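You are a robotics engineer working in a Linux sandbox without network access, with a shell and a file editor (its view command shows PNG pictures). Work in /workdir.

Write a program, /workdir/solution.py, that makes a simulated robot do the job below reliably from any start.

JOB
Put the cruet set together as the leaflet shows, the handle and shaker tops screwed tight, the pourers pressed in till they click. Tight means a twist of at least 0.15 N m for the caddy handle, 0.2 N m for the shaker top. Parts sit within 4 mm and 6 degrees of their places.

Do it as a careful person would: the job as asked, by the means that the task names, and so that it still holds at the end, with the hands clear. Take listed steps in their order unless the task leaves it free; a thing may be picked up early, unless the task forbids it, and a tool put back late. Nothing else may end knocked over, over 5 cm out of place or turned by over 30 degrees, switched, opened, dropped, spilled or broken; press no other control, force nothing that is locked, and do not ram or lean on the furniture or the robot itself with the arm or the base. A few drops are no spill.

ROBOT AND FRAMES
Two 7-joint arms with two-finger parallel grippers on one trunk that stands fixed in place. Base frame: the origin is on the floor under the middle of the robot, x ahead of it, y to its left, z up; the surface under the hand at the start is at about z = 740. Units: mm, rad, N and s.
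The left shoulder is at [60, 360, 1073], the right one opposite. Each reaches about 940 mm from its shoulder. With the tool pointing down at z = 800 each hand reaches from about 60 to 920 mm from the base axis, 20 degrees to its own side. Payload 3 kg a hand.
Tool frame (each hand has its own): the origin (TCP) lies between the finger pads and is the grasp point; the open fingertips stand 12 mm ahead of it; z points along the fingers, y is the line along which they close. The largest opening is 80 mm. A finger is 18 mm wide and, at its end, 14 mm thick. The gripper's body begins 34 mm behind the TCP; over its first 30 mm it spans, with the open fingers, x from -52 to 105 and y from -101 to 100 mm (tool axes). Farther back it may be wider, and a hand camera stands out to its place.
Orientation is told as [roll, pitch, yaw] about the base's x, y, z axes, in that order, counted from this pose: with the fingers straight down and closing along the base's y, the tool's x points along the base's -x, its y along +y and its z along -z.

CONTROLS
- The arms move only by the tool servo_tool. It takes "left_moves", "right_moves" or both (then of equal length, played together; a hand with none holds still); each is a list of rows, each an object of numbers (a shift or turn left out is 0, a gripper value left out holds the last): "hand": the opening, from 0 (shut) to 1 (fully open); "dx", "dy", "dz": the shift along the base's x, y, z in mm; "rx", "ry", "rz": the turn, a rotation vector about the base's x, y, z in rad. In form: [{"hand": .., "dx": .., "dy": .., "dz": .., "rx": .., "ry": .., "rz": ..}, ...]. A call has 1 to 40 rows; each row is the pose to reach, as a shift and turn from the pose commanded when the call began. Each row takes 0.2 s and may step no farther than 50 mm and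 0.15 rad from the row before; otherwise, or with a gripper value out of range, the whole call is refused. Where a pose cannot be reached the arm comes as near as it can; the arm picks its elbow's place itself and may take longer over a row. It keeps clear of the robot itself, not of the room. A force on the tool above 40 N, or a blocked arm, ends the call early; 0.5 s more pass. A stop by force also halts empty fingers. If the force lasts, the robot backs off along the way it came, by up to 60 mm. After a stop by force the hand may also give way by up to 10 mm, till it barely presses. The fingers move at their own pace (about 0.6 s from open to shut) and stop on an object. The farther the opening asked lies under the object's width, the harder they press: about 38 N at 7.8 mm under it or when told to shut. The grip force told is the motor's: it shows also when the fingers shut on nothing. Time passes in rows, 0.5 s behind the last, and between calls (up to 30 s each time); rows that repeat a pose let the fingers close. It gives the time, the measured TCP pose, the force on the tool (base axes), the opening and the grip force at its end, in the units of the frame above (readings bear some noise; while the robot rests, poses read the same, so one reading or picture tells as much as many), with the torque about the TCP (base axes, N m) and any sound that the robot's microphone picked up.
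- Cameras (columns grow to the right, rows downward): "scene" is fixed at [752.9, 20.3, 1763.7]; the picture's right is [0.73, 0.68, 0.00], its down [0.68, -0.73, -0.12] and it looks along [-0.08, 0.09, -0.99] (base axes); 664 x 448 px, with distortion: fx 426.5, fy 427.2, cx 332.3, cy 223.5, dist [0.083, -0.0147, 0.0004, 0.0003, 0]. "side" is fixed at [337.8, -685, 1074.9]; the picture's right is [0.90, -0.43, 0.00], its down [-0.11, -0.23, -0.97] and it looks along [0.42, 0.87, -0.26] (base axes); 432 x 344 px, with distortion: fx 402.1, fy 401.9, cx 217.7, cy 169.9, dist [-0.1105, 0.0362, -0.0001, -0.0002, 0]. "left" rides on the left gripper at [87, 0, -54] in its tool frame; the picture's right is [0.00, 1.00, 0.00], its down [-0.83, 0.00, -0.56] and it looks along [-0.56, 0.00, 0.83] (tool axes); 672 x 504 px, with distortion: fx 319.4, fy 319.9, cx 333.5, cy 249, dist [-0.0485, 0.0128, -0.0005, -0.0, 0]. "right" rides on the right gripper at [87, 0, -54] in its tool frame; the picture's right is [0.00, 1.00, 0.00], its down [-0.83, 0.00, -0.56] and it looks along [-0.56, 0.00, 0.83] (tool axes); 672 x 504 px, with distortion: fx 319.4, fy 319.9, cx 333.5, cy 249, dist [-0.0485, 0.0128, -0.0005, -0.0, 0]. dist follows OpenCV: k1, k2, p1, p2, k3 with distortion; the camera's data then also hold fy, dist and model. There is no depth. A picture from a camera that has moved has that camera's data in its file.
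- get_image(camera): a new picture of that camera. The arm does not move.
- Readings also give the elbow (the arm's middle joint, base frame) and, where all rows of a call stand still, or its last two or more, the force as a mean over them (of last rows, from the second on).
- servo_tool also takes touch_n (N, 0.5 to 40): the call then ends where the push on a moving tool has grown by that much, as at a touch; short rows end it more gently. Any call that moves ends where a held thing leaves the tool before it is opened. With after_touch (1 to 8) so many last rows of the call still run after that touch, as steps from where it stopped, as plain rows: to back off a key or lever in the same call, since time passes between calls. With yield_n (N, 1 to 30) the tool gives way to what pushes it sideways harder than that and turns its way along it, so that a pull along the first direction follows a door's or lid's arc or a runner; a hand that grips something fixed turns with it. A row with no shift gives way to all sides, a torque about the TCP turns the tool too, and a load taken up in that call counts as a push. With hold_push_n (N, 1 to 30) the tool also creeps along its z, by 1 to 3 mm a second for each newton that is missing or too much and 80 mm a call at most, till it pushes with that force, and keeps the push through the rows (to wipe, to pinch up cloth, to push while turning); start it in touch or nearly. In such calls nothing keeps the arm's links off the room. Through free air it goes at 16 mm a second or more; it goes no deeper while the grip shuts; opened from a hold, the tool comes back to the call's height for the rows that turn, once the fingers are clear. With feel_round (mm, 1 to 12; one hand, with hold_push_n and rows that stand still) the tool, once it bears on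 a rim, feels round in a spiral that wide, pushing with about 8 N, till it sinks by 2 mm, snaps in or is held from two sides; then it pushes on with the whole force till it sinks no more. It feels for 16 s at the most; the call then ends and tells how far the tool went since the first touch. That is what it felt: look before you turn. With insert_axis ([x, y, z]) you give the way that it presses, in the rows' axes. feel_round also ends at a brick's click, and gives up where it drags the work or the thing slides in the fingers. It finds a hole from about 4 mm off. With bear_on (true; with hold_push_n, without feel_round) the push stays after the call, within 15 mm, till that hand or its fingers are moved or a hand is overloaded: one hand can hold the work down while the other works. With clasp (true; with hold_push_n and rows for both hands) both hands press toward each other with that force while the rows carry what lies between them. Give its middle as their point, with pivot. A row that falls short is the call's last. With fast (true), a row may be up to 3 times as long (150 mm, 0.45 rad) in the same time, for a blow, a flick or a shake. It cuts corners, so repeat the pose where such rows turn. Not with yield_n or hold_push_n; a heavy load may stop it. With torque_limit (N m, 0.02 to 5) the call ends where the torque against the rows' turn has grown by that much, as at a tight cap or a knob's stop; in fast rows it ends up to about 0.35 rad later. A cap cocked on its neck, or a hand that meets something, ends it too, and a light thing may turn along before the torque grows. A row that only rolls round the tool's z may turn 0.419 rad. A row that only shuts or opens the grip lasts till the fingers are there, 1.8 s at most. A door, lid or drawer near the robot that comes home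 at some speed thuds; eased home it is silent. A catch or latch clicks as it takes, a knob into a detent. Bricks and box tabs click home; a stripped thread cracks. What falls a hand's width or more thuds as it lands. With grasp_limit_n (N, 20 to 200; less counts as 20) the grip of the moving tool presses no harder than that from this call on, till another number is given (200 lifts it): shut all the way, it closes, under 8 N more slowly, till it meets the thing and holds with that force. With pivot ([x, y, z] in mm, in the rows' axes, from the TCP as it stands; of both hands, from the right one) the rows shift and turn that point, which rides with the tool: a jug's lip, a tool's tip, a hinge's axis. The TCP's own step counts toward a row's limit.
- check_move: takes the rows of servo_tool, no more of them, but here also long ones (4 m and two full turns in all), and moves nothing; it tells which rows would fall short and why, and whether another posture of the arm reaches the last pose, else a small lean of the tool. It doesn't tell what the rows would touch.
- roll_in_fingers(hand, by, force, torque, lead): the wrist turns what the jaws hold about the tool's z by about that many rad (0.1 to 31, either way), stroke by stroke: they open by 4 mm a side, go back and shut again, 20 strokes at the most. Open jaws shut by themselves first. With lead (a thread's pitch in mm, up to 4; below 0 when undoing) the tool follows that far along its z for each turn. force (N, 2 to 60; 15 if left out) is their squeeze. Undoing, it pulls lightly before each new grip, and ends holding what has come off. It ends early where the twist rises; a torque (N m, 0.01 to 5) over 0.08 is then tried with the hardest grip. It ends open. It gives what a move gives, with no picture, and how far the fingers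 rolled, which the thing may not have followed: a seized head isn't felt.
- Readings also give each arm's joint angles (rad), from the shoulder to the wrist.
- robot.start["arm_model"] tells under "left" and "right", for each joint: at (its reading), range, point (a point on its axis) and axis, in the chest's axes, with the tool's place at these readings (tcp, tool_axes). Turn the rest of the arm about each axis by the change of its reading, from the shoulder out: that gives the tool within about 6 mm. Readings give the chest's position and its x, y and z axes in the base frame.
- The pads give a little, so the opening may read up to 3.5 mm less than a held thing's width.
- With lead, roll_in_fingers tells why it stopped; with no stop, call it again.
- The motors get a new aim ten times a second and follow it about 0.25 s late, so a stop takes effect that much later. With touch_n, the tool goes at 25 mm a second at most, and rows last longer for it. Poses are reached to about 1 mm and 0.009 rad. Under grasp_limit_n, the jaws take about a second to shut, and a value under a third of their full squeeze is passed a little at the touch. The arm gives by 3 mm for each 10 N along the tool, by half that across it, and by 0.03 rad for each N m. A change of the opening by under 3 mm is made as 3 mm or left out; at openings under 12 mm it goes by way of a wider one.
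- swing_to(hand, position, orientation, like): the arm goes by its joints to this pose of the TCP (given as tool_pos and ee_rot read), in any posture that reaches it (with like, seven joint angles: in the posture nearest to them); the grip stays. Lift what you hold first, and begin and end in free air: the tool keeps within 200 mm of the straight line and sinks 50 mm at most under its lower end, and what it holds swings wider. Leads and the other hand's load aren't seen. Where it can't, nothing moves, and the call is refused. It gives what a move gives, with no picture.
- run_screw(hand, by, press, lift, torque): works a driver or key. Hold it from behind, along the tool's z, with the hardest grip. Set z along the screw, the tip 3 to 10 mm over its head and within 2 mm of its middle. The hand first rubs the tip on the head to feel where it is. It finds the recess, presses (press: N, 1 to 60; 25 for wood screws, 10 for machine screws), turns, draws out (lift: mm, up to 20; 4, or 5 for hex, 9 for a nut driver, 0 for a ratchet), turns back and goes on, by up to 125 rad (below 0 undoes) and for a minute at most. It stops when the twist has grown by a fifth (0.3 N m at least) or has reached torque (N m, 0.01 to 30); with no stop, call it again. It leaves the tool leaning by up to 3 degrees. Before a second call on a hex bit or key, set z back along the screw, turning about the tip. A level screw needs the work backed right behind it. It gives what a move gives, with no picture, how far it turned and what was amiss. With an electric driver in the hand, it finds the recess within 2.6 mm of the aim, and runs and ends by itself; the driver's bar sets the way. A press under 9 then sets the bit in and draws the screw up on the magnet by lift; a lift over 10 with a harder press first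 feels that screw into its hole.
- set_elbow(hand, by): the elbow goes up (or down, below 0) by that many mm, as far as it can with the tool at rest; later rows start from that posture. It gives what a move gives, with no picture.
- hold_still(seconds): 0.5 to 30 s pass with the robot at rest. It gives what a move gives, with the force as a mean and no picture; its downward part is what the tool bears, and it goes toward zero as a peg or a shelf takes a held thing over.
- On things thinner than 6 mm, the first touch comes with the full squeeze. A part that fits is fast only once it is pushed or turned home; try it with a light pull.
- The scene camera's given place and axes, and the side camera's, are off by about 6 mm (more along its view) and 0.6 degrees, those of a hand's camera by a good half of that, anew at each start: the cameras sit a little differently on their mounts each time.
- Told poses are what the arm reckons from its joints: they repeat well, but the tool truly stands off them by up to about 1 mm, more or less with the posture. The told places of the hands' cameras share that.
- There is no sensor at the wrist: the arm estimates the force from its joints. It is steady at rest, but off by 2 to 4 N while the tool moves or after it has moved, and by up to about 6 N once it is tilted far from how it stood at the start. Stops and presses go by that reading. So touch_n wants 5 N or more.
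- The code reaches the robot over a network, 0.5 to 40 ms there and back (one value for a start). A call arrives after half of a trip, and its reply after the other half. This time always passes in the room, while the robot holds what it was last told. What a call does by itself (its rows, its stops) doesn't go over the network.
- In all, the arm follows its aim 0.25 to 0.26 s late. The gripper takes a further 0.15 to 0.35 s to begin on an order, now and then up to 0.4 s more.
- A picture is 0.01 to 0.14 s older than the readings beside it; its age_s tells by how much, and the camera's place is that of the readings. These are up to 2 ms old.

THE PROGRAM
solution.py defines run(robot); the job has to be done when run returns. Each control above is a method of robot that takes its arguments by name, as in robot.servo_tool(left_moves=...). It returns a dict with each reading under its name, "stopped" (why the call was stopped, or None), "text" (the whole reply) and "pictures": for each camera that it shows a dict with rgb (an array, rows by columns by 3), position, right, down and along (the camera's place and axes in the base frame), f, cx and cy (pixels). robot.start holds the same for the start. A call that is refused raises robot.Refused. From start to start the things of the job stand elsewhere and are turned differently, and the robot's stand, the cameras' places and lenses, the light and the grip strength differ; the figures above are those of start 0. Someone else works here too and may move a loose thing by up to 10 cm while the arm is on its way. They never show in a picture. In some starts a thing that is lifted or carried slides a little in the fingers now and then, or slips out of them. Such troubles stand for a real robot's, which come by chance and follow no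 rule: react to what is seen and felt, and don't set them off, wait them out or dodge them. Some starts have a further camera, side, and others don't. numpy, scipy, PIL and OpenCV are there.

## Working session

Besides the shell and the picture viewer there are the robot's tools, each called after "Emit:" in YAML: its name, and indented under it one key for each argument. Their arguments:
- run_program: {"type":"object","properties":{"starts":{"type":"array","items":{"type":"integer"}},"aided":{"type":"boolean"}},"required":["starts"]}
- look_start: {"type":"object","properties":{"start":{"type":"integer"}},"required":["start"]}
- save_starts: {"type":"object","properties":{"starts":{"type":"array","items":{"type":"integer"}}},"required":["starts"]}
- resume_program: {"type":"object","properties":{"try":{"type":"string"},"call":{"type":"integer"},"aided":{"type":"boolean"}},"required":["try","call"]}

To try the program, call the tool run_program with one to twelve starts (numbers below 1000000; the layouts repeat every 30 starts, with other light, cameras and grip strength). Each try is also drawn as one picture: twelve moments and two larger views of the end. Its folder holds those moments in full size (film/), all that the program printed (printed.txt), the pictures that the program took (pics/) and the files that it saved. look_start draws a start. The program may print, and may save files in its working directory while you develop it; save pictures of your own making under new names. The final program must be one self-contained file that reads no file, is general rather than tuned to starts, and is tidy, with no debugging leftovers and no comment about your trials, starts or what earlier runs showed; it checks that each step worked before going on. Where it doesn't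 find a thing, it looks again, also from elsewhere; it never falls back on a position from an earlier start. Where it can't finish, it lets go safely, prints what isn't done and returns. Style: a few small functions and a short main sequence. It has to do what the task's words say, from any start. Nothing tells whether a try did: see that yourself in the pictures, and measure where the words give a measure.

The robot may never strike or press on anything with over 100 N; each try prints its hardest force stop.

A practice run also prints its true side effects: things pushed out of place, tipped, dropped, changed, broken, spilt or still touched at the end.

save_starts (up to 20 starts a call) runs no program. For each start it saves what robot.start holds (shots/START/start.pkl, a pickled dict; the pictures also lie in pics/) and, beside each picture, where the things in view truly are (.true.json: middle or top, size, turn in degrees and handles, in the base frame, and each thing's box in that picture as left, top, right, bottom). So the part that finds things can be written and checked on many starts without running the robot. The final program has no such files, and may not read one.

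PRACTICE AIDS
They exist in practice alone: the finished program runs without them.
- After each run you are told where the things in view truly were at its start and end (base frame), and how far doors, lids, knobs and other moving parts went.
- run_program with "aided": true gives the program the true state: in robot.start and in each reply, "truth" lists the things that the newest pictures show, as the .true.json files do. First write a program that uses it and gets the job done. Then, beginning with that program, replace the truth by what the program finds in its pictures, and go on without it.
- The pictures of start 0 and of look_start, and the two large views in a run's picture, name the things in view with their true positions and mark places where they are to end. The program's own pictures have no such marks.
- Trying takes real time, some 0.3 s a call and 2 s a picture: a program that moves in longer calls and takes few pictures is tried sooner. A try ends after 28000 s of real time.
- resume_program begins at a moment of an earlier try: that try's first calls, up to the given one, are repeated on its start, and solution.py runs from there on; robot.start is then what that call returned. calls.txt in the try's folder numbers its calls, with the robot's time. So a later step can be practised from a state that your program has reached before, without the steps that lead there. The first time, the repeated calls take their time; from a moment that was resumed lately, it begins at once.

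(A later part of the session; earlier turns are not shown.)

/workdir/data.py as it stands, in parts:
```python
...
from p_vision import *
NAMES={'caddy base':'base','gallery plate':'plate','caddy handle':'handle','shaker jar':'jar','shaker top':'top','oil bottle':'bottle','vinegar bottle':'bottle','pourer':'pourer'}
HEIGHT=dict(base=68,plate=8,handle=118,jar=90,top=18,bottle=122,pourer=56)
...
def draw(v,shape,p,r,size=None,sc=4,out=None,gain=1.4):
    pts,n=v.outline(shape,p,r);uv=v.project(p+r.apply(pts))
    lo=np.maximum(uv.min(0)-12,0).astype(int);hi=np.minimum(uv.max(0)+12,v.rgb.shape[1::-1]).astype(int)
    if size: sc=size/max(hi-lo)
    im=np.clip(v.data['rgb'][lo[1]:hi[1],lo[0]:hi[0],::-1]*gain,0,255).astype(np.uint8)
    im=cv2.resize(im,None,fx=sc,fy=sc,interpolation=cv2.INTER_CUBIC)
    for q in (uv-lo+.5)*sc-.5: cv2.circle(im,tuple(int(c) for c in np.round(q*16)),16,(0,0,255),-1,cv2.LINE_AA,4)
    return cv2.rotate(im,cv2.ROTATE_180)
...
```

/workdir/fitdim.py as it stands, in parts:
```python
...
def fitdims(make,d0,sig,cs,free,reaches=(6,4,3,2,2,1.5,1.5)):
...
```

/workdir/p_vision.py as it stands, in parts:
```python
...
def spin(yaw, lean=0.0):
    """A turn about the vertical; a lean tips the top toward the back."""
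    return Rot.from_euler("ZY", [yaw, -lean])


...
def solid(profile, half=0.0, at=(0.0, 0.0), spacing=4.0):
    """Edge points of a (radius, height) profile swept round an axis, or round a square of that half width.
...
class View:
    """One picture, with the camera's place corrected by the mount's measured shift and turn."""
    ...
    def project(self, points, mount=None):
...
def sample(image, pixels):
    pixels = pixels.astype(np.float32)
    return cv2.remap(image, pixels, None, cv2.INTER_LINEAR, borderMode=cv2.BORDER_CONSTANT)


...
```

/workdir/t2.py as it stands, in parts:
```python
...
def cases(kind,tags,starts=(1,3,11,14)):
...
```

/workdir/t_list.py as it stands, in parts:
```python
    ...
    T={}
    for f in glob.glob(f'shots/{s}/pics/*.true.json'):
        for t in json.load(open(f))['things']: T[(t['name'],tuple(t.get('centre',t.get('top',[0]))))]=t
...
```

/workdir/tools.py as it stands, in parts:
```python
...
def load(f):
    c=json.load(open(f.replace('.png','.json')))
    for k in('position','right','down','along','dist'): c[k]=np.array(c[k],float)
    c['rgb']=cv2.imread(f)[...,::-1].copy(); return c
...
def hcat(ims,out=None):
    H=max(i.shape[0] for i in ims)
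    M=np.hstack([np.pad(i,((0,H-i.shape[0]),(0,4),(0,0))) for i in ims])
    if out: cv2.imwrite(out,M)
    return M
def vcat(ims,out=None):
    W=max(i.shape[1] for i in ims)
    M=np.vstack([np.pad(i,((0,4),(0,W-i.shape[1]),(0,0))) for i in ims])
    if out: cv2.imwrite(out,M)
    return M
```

View /workdir/v/b.png

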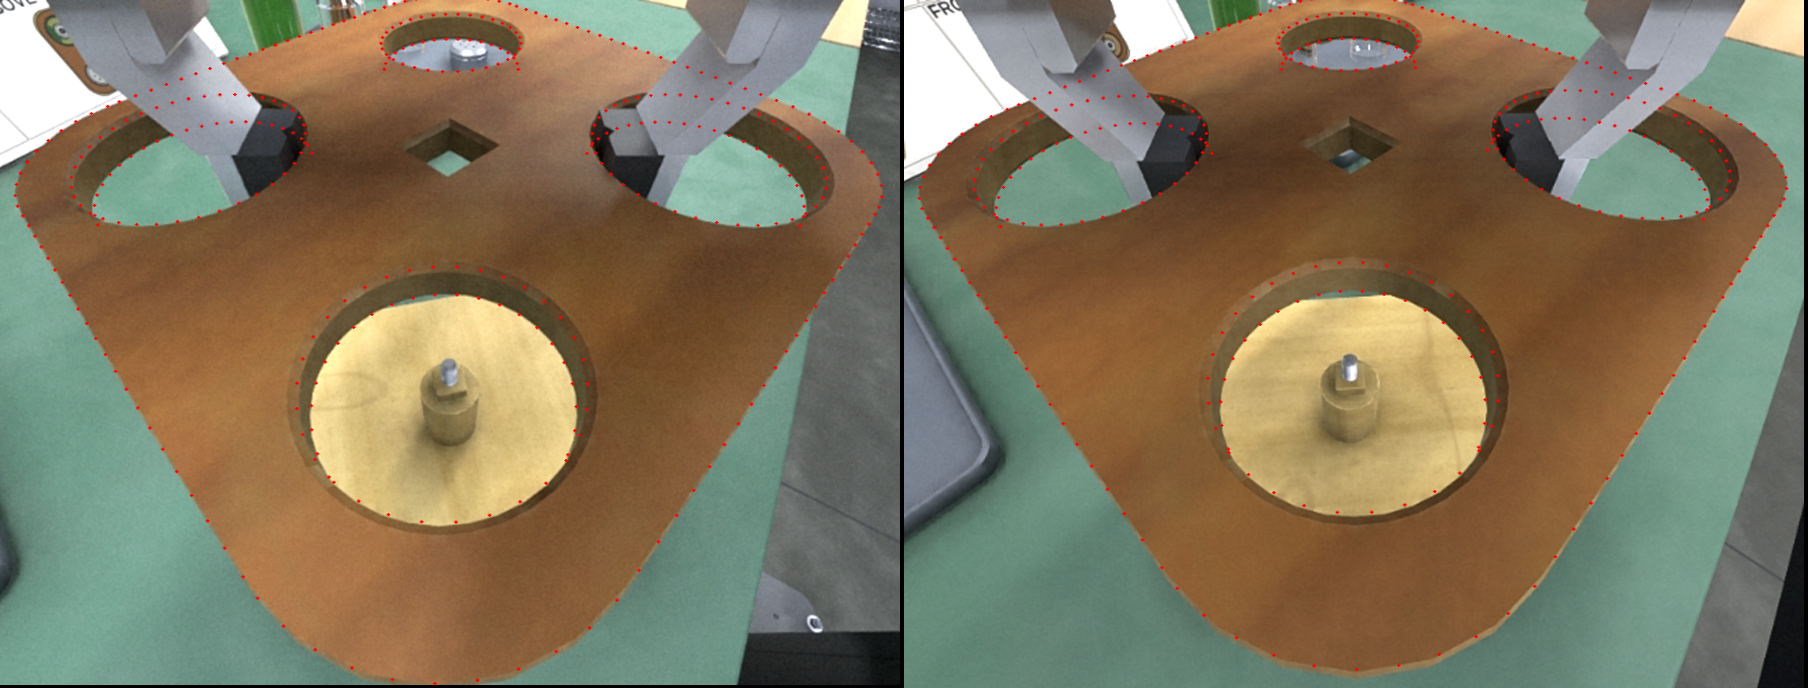

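View /workdir/v/a.png

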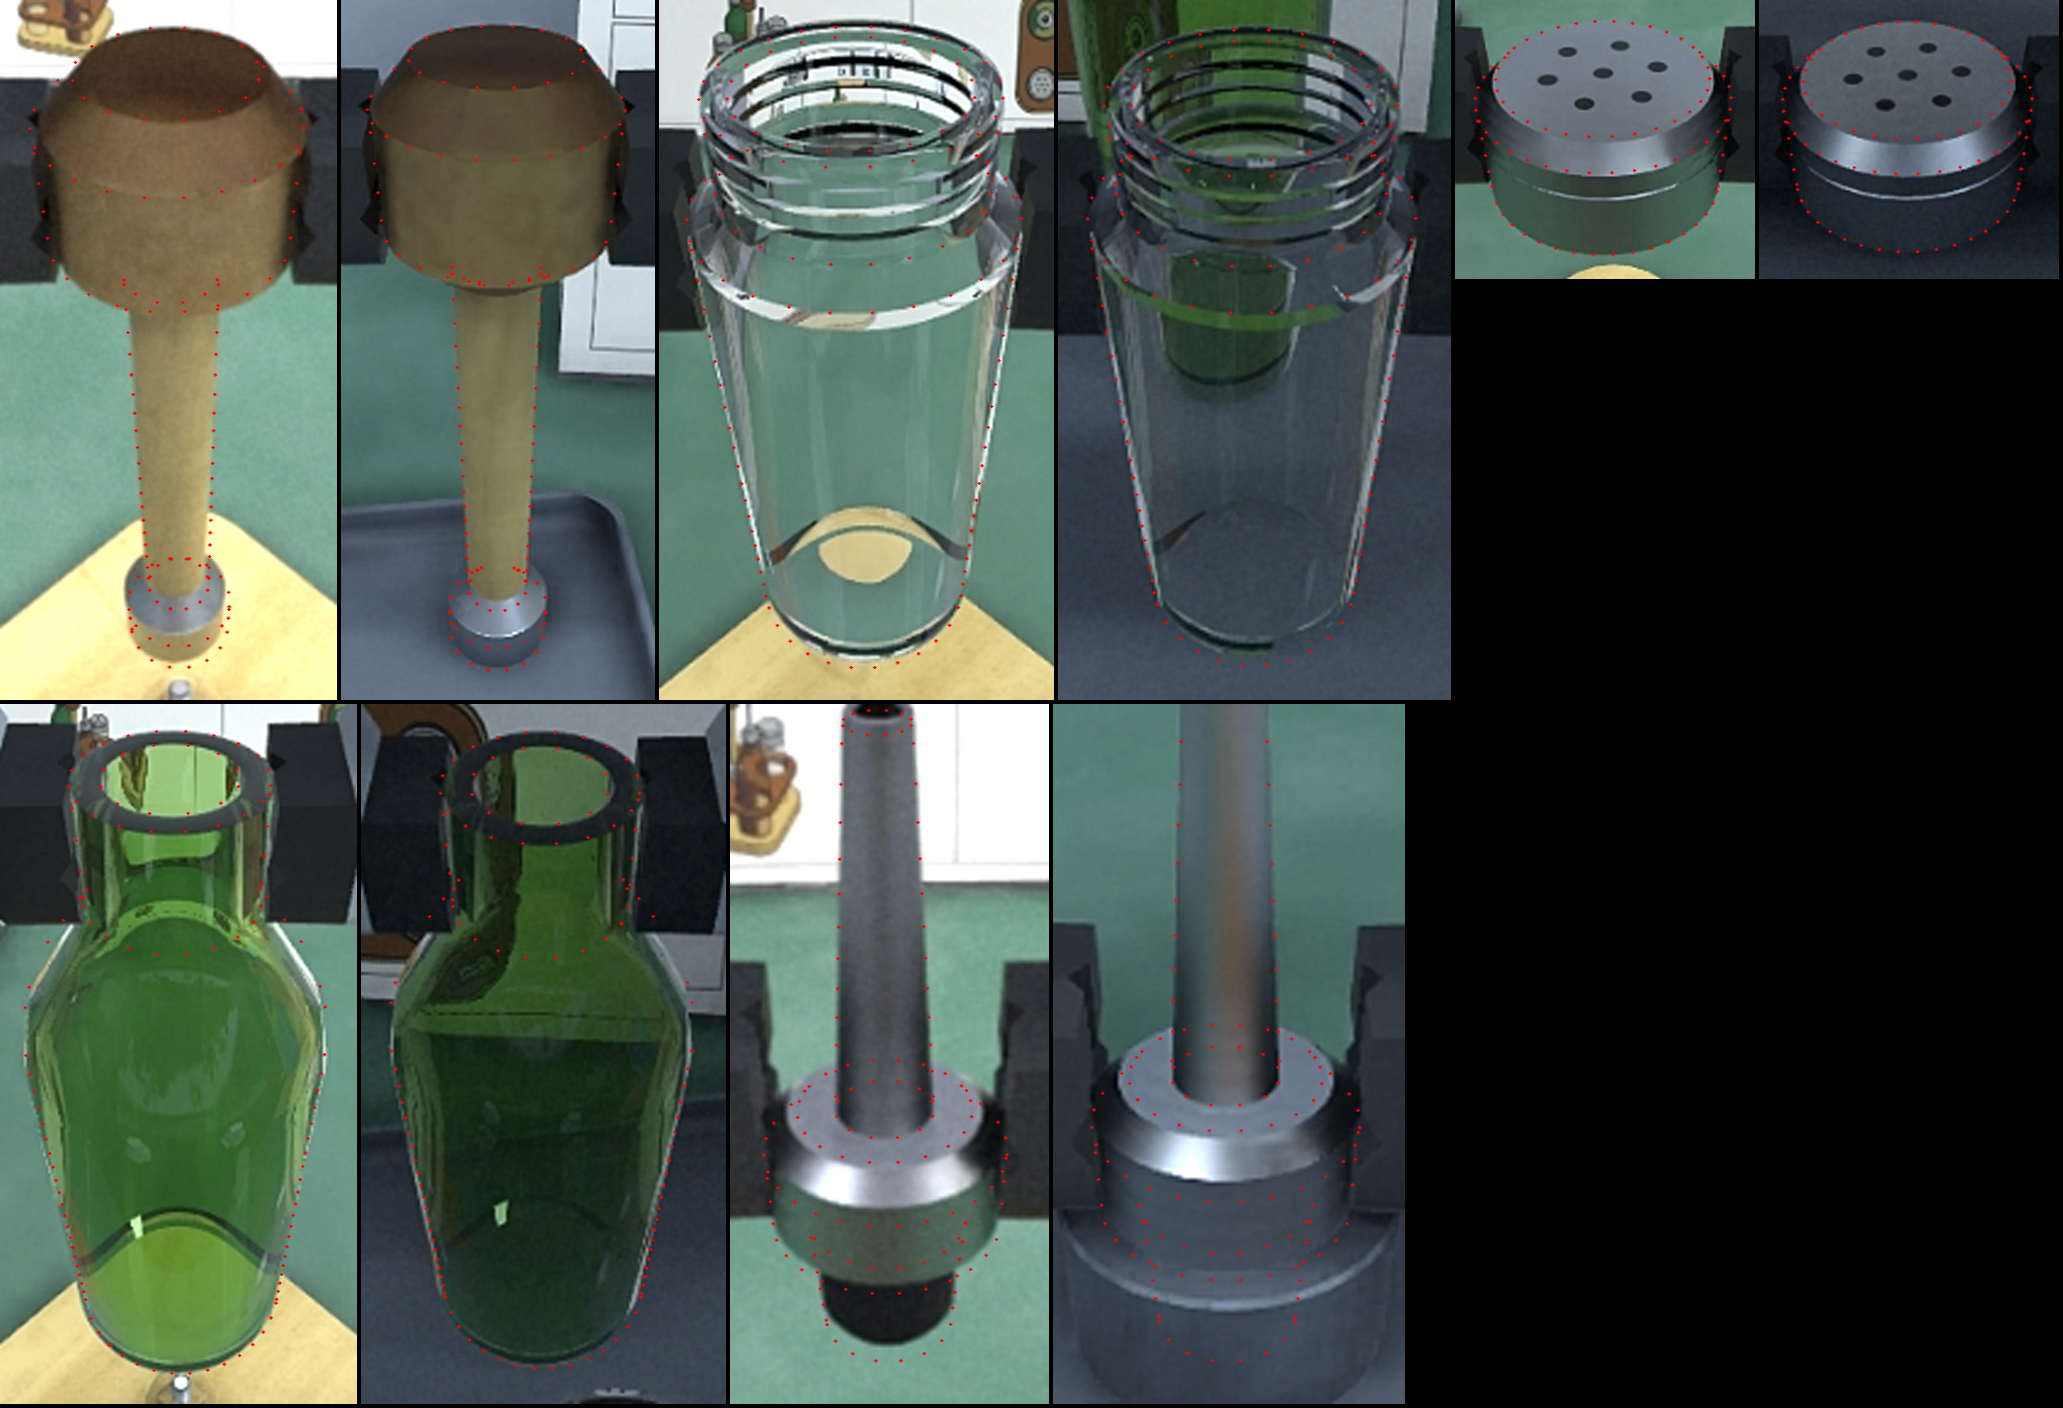

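```bash
cd /workdir && cat > t4.py <<'EOF'
from fitdim import *
F={
'handle':(lambda a,b,c,d,e,f,g:solid([(0,0),(a,0),(a,b),(d,c),(d,95),(e,99),(e,f),(g,118),(0,118)],spacing=3),(10.5,12,16,6,14.5,113,9.5),(.3,2,2,.3,.0,.5,.5)),
'jar':(lambda a,b,c,d,e,f:solid([(0,0),(19-a,0),(19,a),(19,b),(d,c),(d,90),(e,90),(e,88)],spacing=3),(1.5,74,78,15.5,12.7,0),(.5,1,1,.3,.3,0)),
'top':(lambda a,b,c:solid([(0,0),(a,0),(a,b),(c,18),(0,18)],spacing=3),(19,15,15.5),(.2,.5,.5)),
'bottle':(lambda a,b,c,d,e,f,g:solid([(0,0),(23-a,0),(23,a),(23,b),(c,d),(f,e),(f,122),(g,122),(g,120)],spacing=3),(1.5,85,19.5,94,106,11.3,8),(.5,2,1,0,2,.3,.3)),
'pourer':(lambda a,b,c,d,e,f,g,h:solid([(0,0),(a,0),(b,14),(11.5,14),(11.5,c),(e,d),(f,d),(g,56),(0,56)],spacing=2.5),(6.5,8,23,26,8.5,4.3,2.4,0),(1,0,.5,.5,.3,.2,.2,0)),
}
ims=[]
for kind,(make,d0,sig) in F.items():
    cs=[(s,e,v,p,Rot.identity()) for s,e,v,p,r in cases(kind,('hover','grip','carry'))]
    S,out=fitdims(make,d0,sig,cs,(1.5,1.5,.7,.01,.01,0),reaches=(8,6,4,3,2,2,2))
    for i in (0,2,len(cs)-2): ims.append(draw(cs[i][2],S,*out[i],size=300 if kind=='top' else 600))
vcat([hcat(ims[:6]),hcat(ims[6:])],'v/a.png')
EOF
python3 t4.py
```

```text
dims [ 10.54  12.91  19.96   6.02  14.5  112.96   9.99]
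1 hover caddy handle [1.69 0.28 0.27] [-0.02  0.02  0.  ] [0.56] [   1.69   -0.12 -173.93]
1 grip caddy handle [1.9  0.83 0.42] [0.17 0.16 0.  ] [0.49] [   1.9     0.63 -107.08]
1 carry caddy handle [ 1.89  1.04 -0.13] [ 0.9  -0.14  0.  ] [0.55] [   2.49    1.94 -107.43]
3 hover caddy handle [-0.28 -0.96  0.14] [0.11 0.05 0.  ] [0.6] [  -0.08   -0.76 -174.26]
3 grip caddy handle [-0.3  -1.27  0.66] [0.2  0.07 0.  ] [0.58] [  -0.4    -1.27 -106.74]
3 carry caddy handle [ 0.4  -0.54  0.51] [ 0.93 -0.4   0.  ] [0.6] [   0.5     0.26 -106.39]
11 hover caddy handle [-0.84  0.14  0.12] [-0.17 -0.02  0.  ] [0.54] [  -0.94   -0.06 -174.88]
11 grip caddy handle [-0.96  0.49  0.66] [-0.75 -0.03  0.  ] [0.48] [  -0.56    0.39 -105.84]
11 carry caddy handle [-0.85 -0.05  0.14] [-0.62 -0.44  0.  ] [0.51] [   0.55    0.45 -105.86]
14 hover caddy handle [ 1.07 -1.41  0.24] [-0.02 -0.05  0.  ] [0.63] [   1.17   -1.31 -174.36]
14 grip caddy handle [ 1.24 -0.97  0.53] [0.12 0.03 0.  ] [0.58] [   1.14   -0.57 -106.97]
14 carry caddy handle [ 0.82 -0.99  0.39] [ 0.65 -0.82  0.  ] [0.6] [   1.32    0.61 -106.81]
dims [ 3.16 74.58 78.45 14.85 14.19  0.  ]
1 hover shaker jar [ 0.18 -1.75  0.04] [-0.08 -0.04  0.  ] [0.54] [  -0.02   -2.15 -175.46]
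1 grip shaker jar [-0.41 -1.27  0.66] [-0.22 -0.32  0.  ] [0.67] [ -0.61  -1.27 -74.74]
1 carry shaker jar [-0.12 -1.37  0.67] [-0.11 -0.43  0.  ] [0.63] [ -0.42  -1.27 -74.73]
3 hover shaker jar [ 0.08  0.87 -0.14] [ 0.07 -0.21  0.  ] [0.35] [   0.18   -0.03 -175.04]
3 grip shaker jar [-1.06  1.65  0.56] [ 0.6  -0.01  0.  ] [0.52] [ -1.56   0.85 -75.44]
3 carry shaker jar [-0.42  0.79  0.28] [ 0.41 -0.75  0.  ] [0.5] [ -0.32   0.59 -75.42]
11 hover shaker jar [ 0.87 -0.06  0.08] [-0.28 -0.13  0.  ] [0.43] [   0.97   -0.16 -174.52]
11 grip shaker jar [-0.69 -0.38  0.47] [-0.07 -0.    0.  ] [0.55] [ -1.39  -0.18 -75.33]
11 carry shaker jar [ 0.34 -0.37  1.05] [-0.5  -0.21  0.  ] [0.54] [ -0.66  -0.57 -75.25]
14 hover shaker jar [-0.58  0.13  0.23] [-0.15 -0.09  0.  ] [0.41] [  -0.98   -0.37 -174.47]
14 grip shaker jar [-0.61 -0.26  0.95] [ 0.31 -0.58  0.  ] [0.59] [ -0.11  -0.46 -74.35]
14 carry shaker jar [-0.42  0.09 -0.39] [0.58 0.59 0.  ] [0.52] [  0.48  -0.61 -74.89]
dims [19.05 14.77 16.14]
1 hover shaker top [ 0.66 -0.43 -0.1 ] [0.03 0.05 0.  ] [0.75] [   0.26   -0.73 -175.4 ]
1 grip shaker top [ 1.14 -0.57  0.27] [ 0.02 -0.    0.  ] [0.78] [  1.34  -0.87 -15.03]
1 carry shaker top [ 0.66 -0.63  0.23] [ 0.21 -0.23  0.  ] [0.67] [  0.86  -0.73 -15.67]
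3 hover shaker top [-0.09  1.34 -0.14] [-0.06  0.04  0.  ] [0.57] [  -0.39    1.34 -174.94]
3 grip shaker top [0.35 0.64 0.24] [-0.12  0.07  0.  ] [0.63] [  0.35  -0.06 -14.86]
3 carry shaker top [ 0.17  0.84 -0.05] [-0.06 -0.03  0.  ] [0.66] [  0.57  -0.06 -15.45]
11 hover shaker top [ 0.49  0.69 -0.13] [-0.01  0.07  0.  ] [0.71] [   0.19    0.99 -173.63]
11 grip shaker top [0.55 0.75 0.48] [0. 0. 0.] [0.48] [  0.55  -0.65 -32.72]
11 carry shaker top [1.85 0.95 0.23] [0.04 0.09 0.  ] [0.55] [ 186.75 -250.65 -144.47]
14 hover shaker top [ 0.16  0.1  -0.1 ] [-0.01  0.01  0.  ] [0.63] [  -0.34   -0.6  -175.  ]
14 grip shaker top [ 0.04 -0.76  0.36] [ 0.15 -0.15  0.  ] [0.69] [  0.04  -1.16 -14.74]
14 carry shaker top [-0.59 -0.55  0.43] [0.12 0.01 0.  ] [0.67] [  0.41  -1.05 -14.77]
dims [  1.91  84.85  18.51  94.   105.49  11.57   8.09]
1 hover oil bottle [ 0.39 -0.8  -0.25] [-0.07 -0.15  0.  ] [0.58] [   0.29   -0.8  -175.25]
1 grip oil bottle [ 0.65 -0.09 -0.13] [ 0.46 -0.11  0.  ] [0.63] [   0.45    0.11 -118.33]
1 carry oil bottle [0.38 0.06 0.44] [ 0.52 -0.19  0.  ] [0.61] [   0.18   -0.04 -118.16]
3 hover oil bottle [ 0.33  0.31 -0.36] [-0.21 -0.12  0.  ] [0.41] [   0.43    0.61 -175.16]
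3 grip oil bottle [0.42 0.88 0.01] [ 0.5  -0.02  0.  ] [0.47] [  -0.08    0.58 -118.09]
3 carry oil bottle [-0.23  1.17 -0.17] [ 0.77 -0.25  0.  ] [0.49] [   0.17    0.97 -117.97]
11 hover oil bottle [ 1.58 -0.57 -0.84] [-0.55 -0.1   0.  ] [0.56] [   1.98   -0.27 -175.24]
11 grip oil bottle [0.07 0.96 0.16] [0.4  0.44 0.  ] [0.44] [   0.27    1.36 -117.64]
11 carry oil bottle [ 1.32 -0.08 -0.17] [-0.12 -0.31  0.  ] [0.54] [   2.52   -0.18 -117.87]
14 hover oil bottle [ 0.66 -0.23 -0.09] [-0.16 -0.31  0.  ] [0.49] [   0.76   -0.33 -173.89]
14 grip oil bottle [ 1.07 -0.47  0.02] [ 0.43 -0.12  0.  ] [0.6] [   0.87   -0.17 -117.78]
14 carry oil bottle [-0.45  0.79  0.25] [ 0.77 -0.24  0.  ] [0.5] [   0.55    0.59 -117.45]
dims [ 6.91  8.   23.01 25.13  9.02  4.47  2.53  0.  ]
1 hover pourer [0.76 0.03 0.11] [-0.09 -0.01  0.  ] [0.54] [   1.26    0.03 -173.09]
1 grip pourer [0.13 0.96 0.65] [0.07 0.22 0.  ] [0.38] [ -0.07   0.16 -27.55]
1 carry pourer [1.94 0.79 0.79] [0.14 0.06 0.  ] [0.49] [  0.84   0.49 -28.11]
3 hover pourer [-0.02 -1.35 -0.01] [ 0.05 -0.13  0.  ] [0.52] [  -0.32   -1.35 -173.01]
3 grip pourer [ 0.18 -1.62  0.3 ] [ 0.18 -0.    0.  ] [0.38] [ -0.02  -1.82 -28.2 ]
3 carry pourer [-0.44 -1.28  0.31] [ 0.14 -0.12  0.  ] [0.56] [ -0.54  -1.68 -27.39]
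11 hover pourer [-0.41  1.19 -0.04] [ 0.05 -0.15  0.  ] [0.47] [  -0.61    0.89 -172.54]
11 grip pourer [-0.03  0.66  0.39] [-0.01 -0.11  0.  ] [0.27] [  0.07   1.46 -27.41]
14 hover pourer [ 1.24 -1.55  0.16] [0.02 0.17 0.  ] [0.54] [   1.04   -0.35 -172.84]
14 grip pourer [ 0.99 -1.68  0.39] [0.02 0.07 0.  ] [0.39] [  0.99  -0.78 -27.51]
14 carry pourer [ 0.67 -0.86  0.25] [-0.04 -0.05  0.  ] [0.47] [  0.97  -1.06 -27.35]
```

View /workdir/v/a.png

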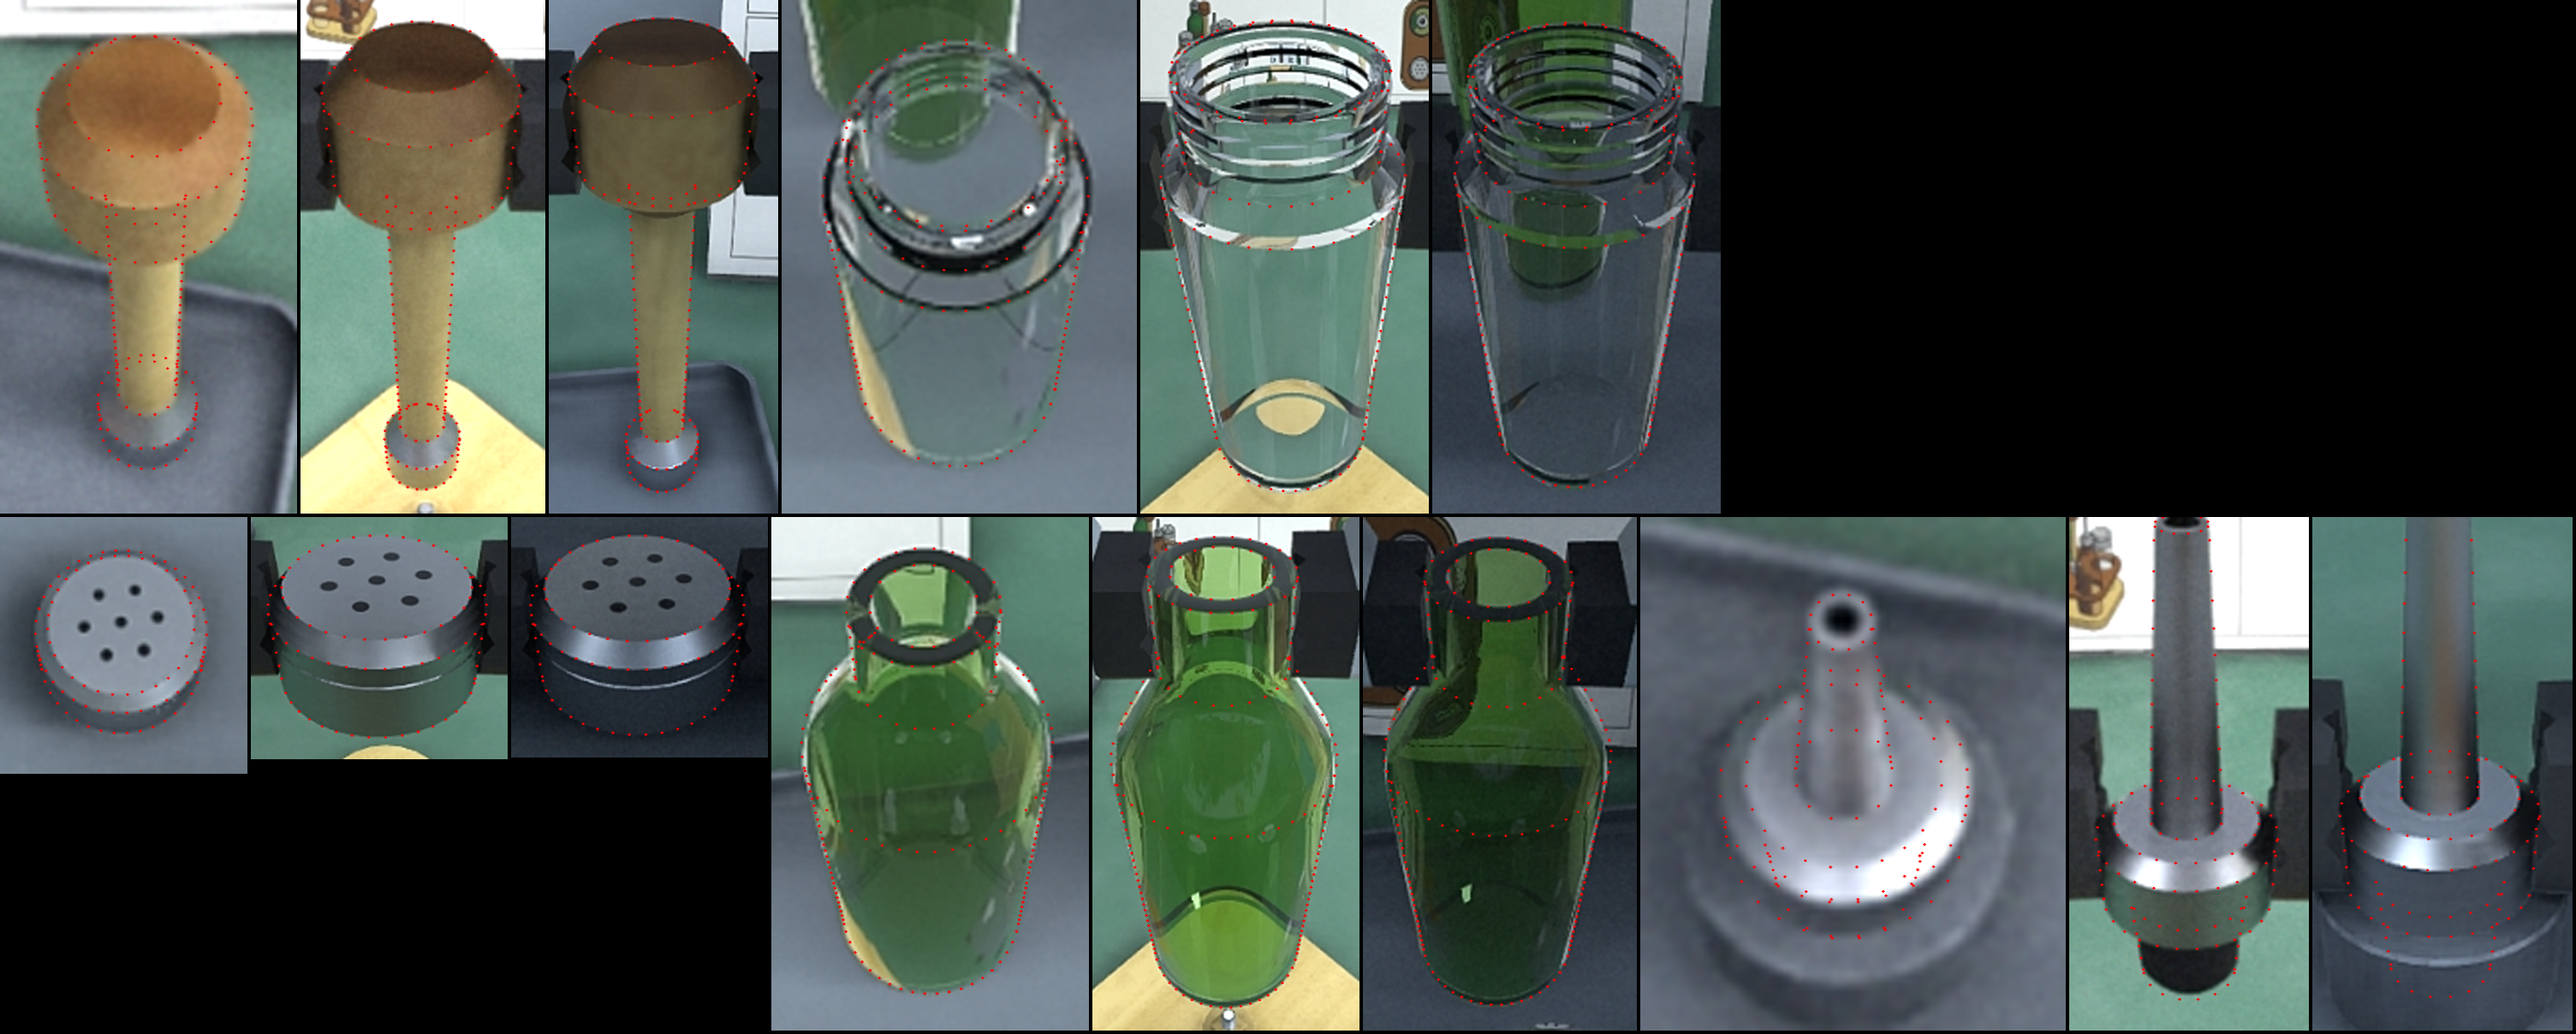

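```bash
cd /workdir
ls shots/0 shots/0/pics; cat > t5.py <<'EOF'
from data import *
np.set_printoptions(precision=2,suppress=True,linewidth=200)
PROBE={'caddy base':[(45,0,16),(-45,0,16),(0,45,16),(0,-45,16)],'gallery plate':[(45,0,8),(-45,0,8),(0,45,8),(0,-45,8)],'caddy handle':[(0,0,108)],'oil bottle':[(0,0,70),(0,0,50),(0,0,90)],'vinegar bottle':[(0,0,70),(0,0,50),(0,0,90)],'shaker top':[(0,0,15)],'pourer':[(0,0,22)],'shaker jar':[(0,0,20)]}
R={}
for s in range(30):
  for cam in('left','right'):
    f=f'shots/{s}/pics/000_{cam}.png';v=View(load(f));T=json.load(open(f.replace('.png','.true.json')))
    T=T if isinstance(T,list) else T['things']
    for t in T:
        if t['name'] in PROBE and (t['centre'][1]>100)==(cam=='left'):
            k=NAMES[t['name']];p=np.array(t['centre'])-[0,0,HEIGHT[k]/2]
            uv=v.project(p+spin(np.radians(t['yaw'])).apply(np.array(PROBE[t['name']],float)))
            if uv[:,1].max()>335 or uv.min()<5 or uv[:,0].max()>665: continue
            c=np.median(sample(v.rgb,uv[None])[0],0);R.setdefault(t['name'],[]).append(c/c.sum())
    c=np.median(v.rgb[20:60,300:360].reshape(-1,3),0);R.setdefault('mat',[]).append(c/c.sum())
for k,c in R.items():
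    c=np.array(c);print(k,len(c),'R-G',np.percentile(c[:,0]-c[:,1],[0,10,50,90,100]),'G-B',np.percentile(c[:,1]-c[:,2],[0,10,50,90,100]),'R-B',np.percentile(c[:,0]-c[:,2],[0,10,50,90,100]))
EOF
python3 t5.py
```

```text
shots/0:
pics
start.pkl

shots/0/pics:
000_left.json
000_left.png
000_left.true.json
000_right.json
000_right.png
000_right.true.json
000_scene.json
000_scene.png
000_scene.true.json
000_side.json
000_side.png
000_side.true.json
caddy base 25 R-G [0.02 0.03 0.04 0.06 0.07] G-B [0.11 0.12 0.13 0.14 0.14] R-B [0.13 0.15 0.17 0.19 0.21]
gallery plate 25 R-G [0.1  0.11 0.13 0.15 0.19] G-B [0.11 0.11 0.13 0.14 0.15] R-B [0.2  0.23 0.27 0.29 0.33]
caddy handle 15 R-G [0.06 0.08 0.12 0.17 0.21] G-B [0.1  0.11 0.12 0.14 0.16] R-B [0.17 0.19 0.24 0.3  0.37]
pourer 44 R-G [-0.05 -0.03 -0.02 -0.    0.01] G-B [-0.07 -0.05 -0.03 -0.01  0.  ] R-B [-0.11 -0.08 -0.05 -0.01  0.01]
mat 60 R-G [-0.12 -0.12 -0.1  -0.02 -0.01] G-B [-0.04  0.01  0.03  0.05  0.06] R-B [-0.12 -0.1  -0.07 -0.03  0.  ]
oil bottle 15 R-G [-0.24 -0.22 -0.19 -0.15 -0.13] G-B [0.16 0.18 0.23 0.26 0.26] R-B [-0.01  0.01  0.04  0.08  0.11]
vinegar bottle 16 R-G [0.05 0.06 0.08 0.13 0.14] G-B [0.15 0.16 0.19 0.21 0.21] R-B [0.21 0.23 0.27 0.33 0.34]
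shaker jar 56 R-G [-0.06 -0.05 -0.04 -0.02 -0.01] G-B [-0.05 -0.05 -0.02 -0.01 -0.  ] R-B [-0.11 -0.1  -0.06 -0.04 -0.02]
shaker top 58 R-G [-0.05 -0.04 -0.02 -0.    0.01] G-B [-0.06 -0.04 -0.02 -0.01  0.  ] R-B [-0.1  -0.08 -0.04 -0.02  0.01]
```

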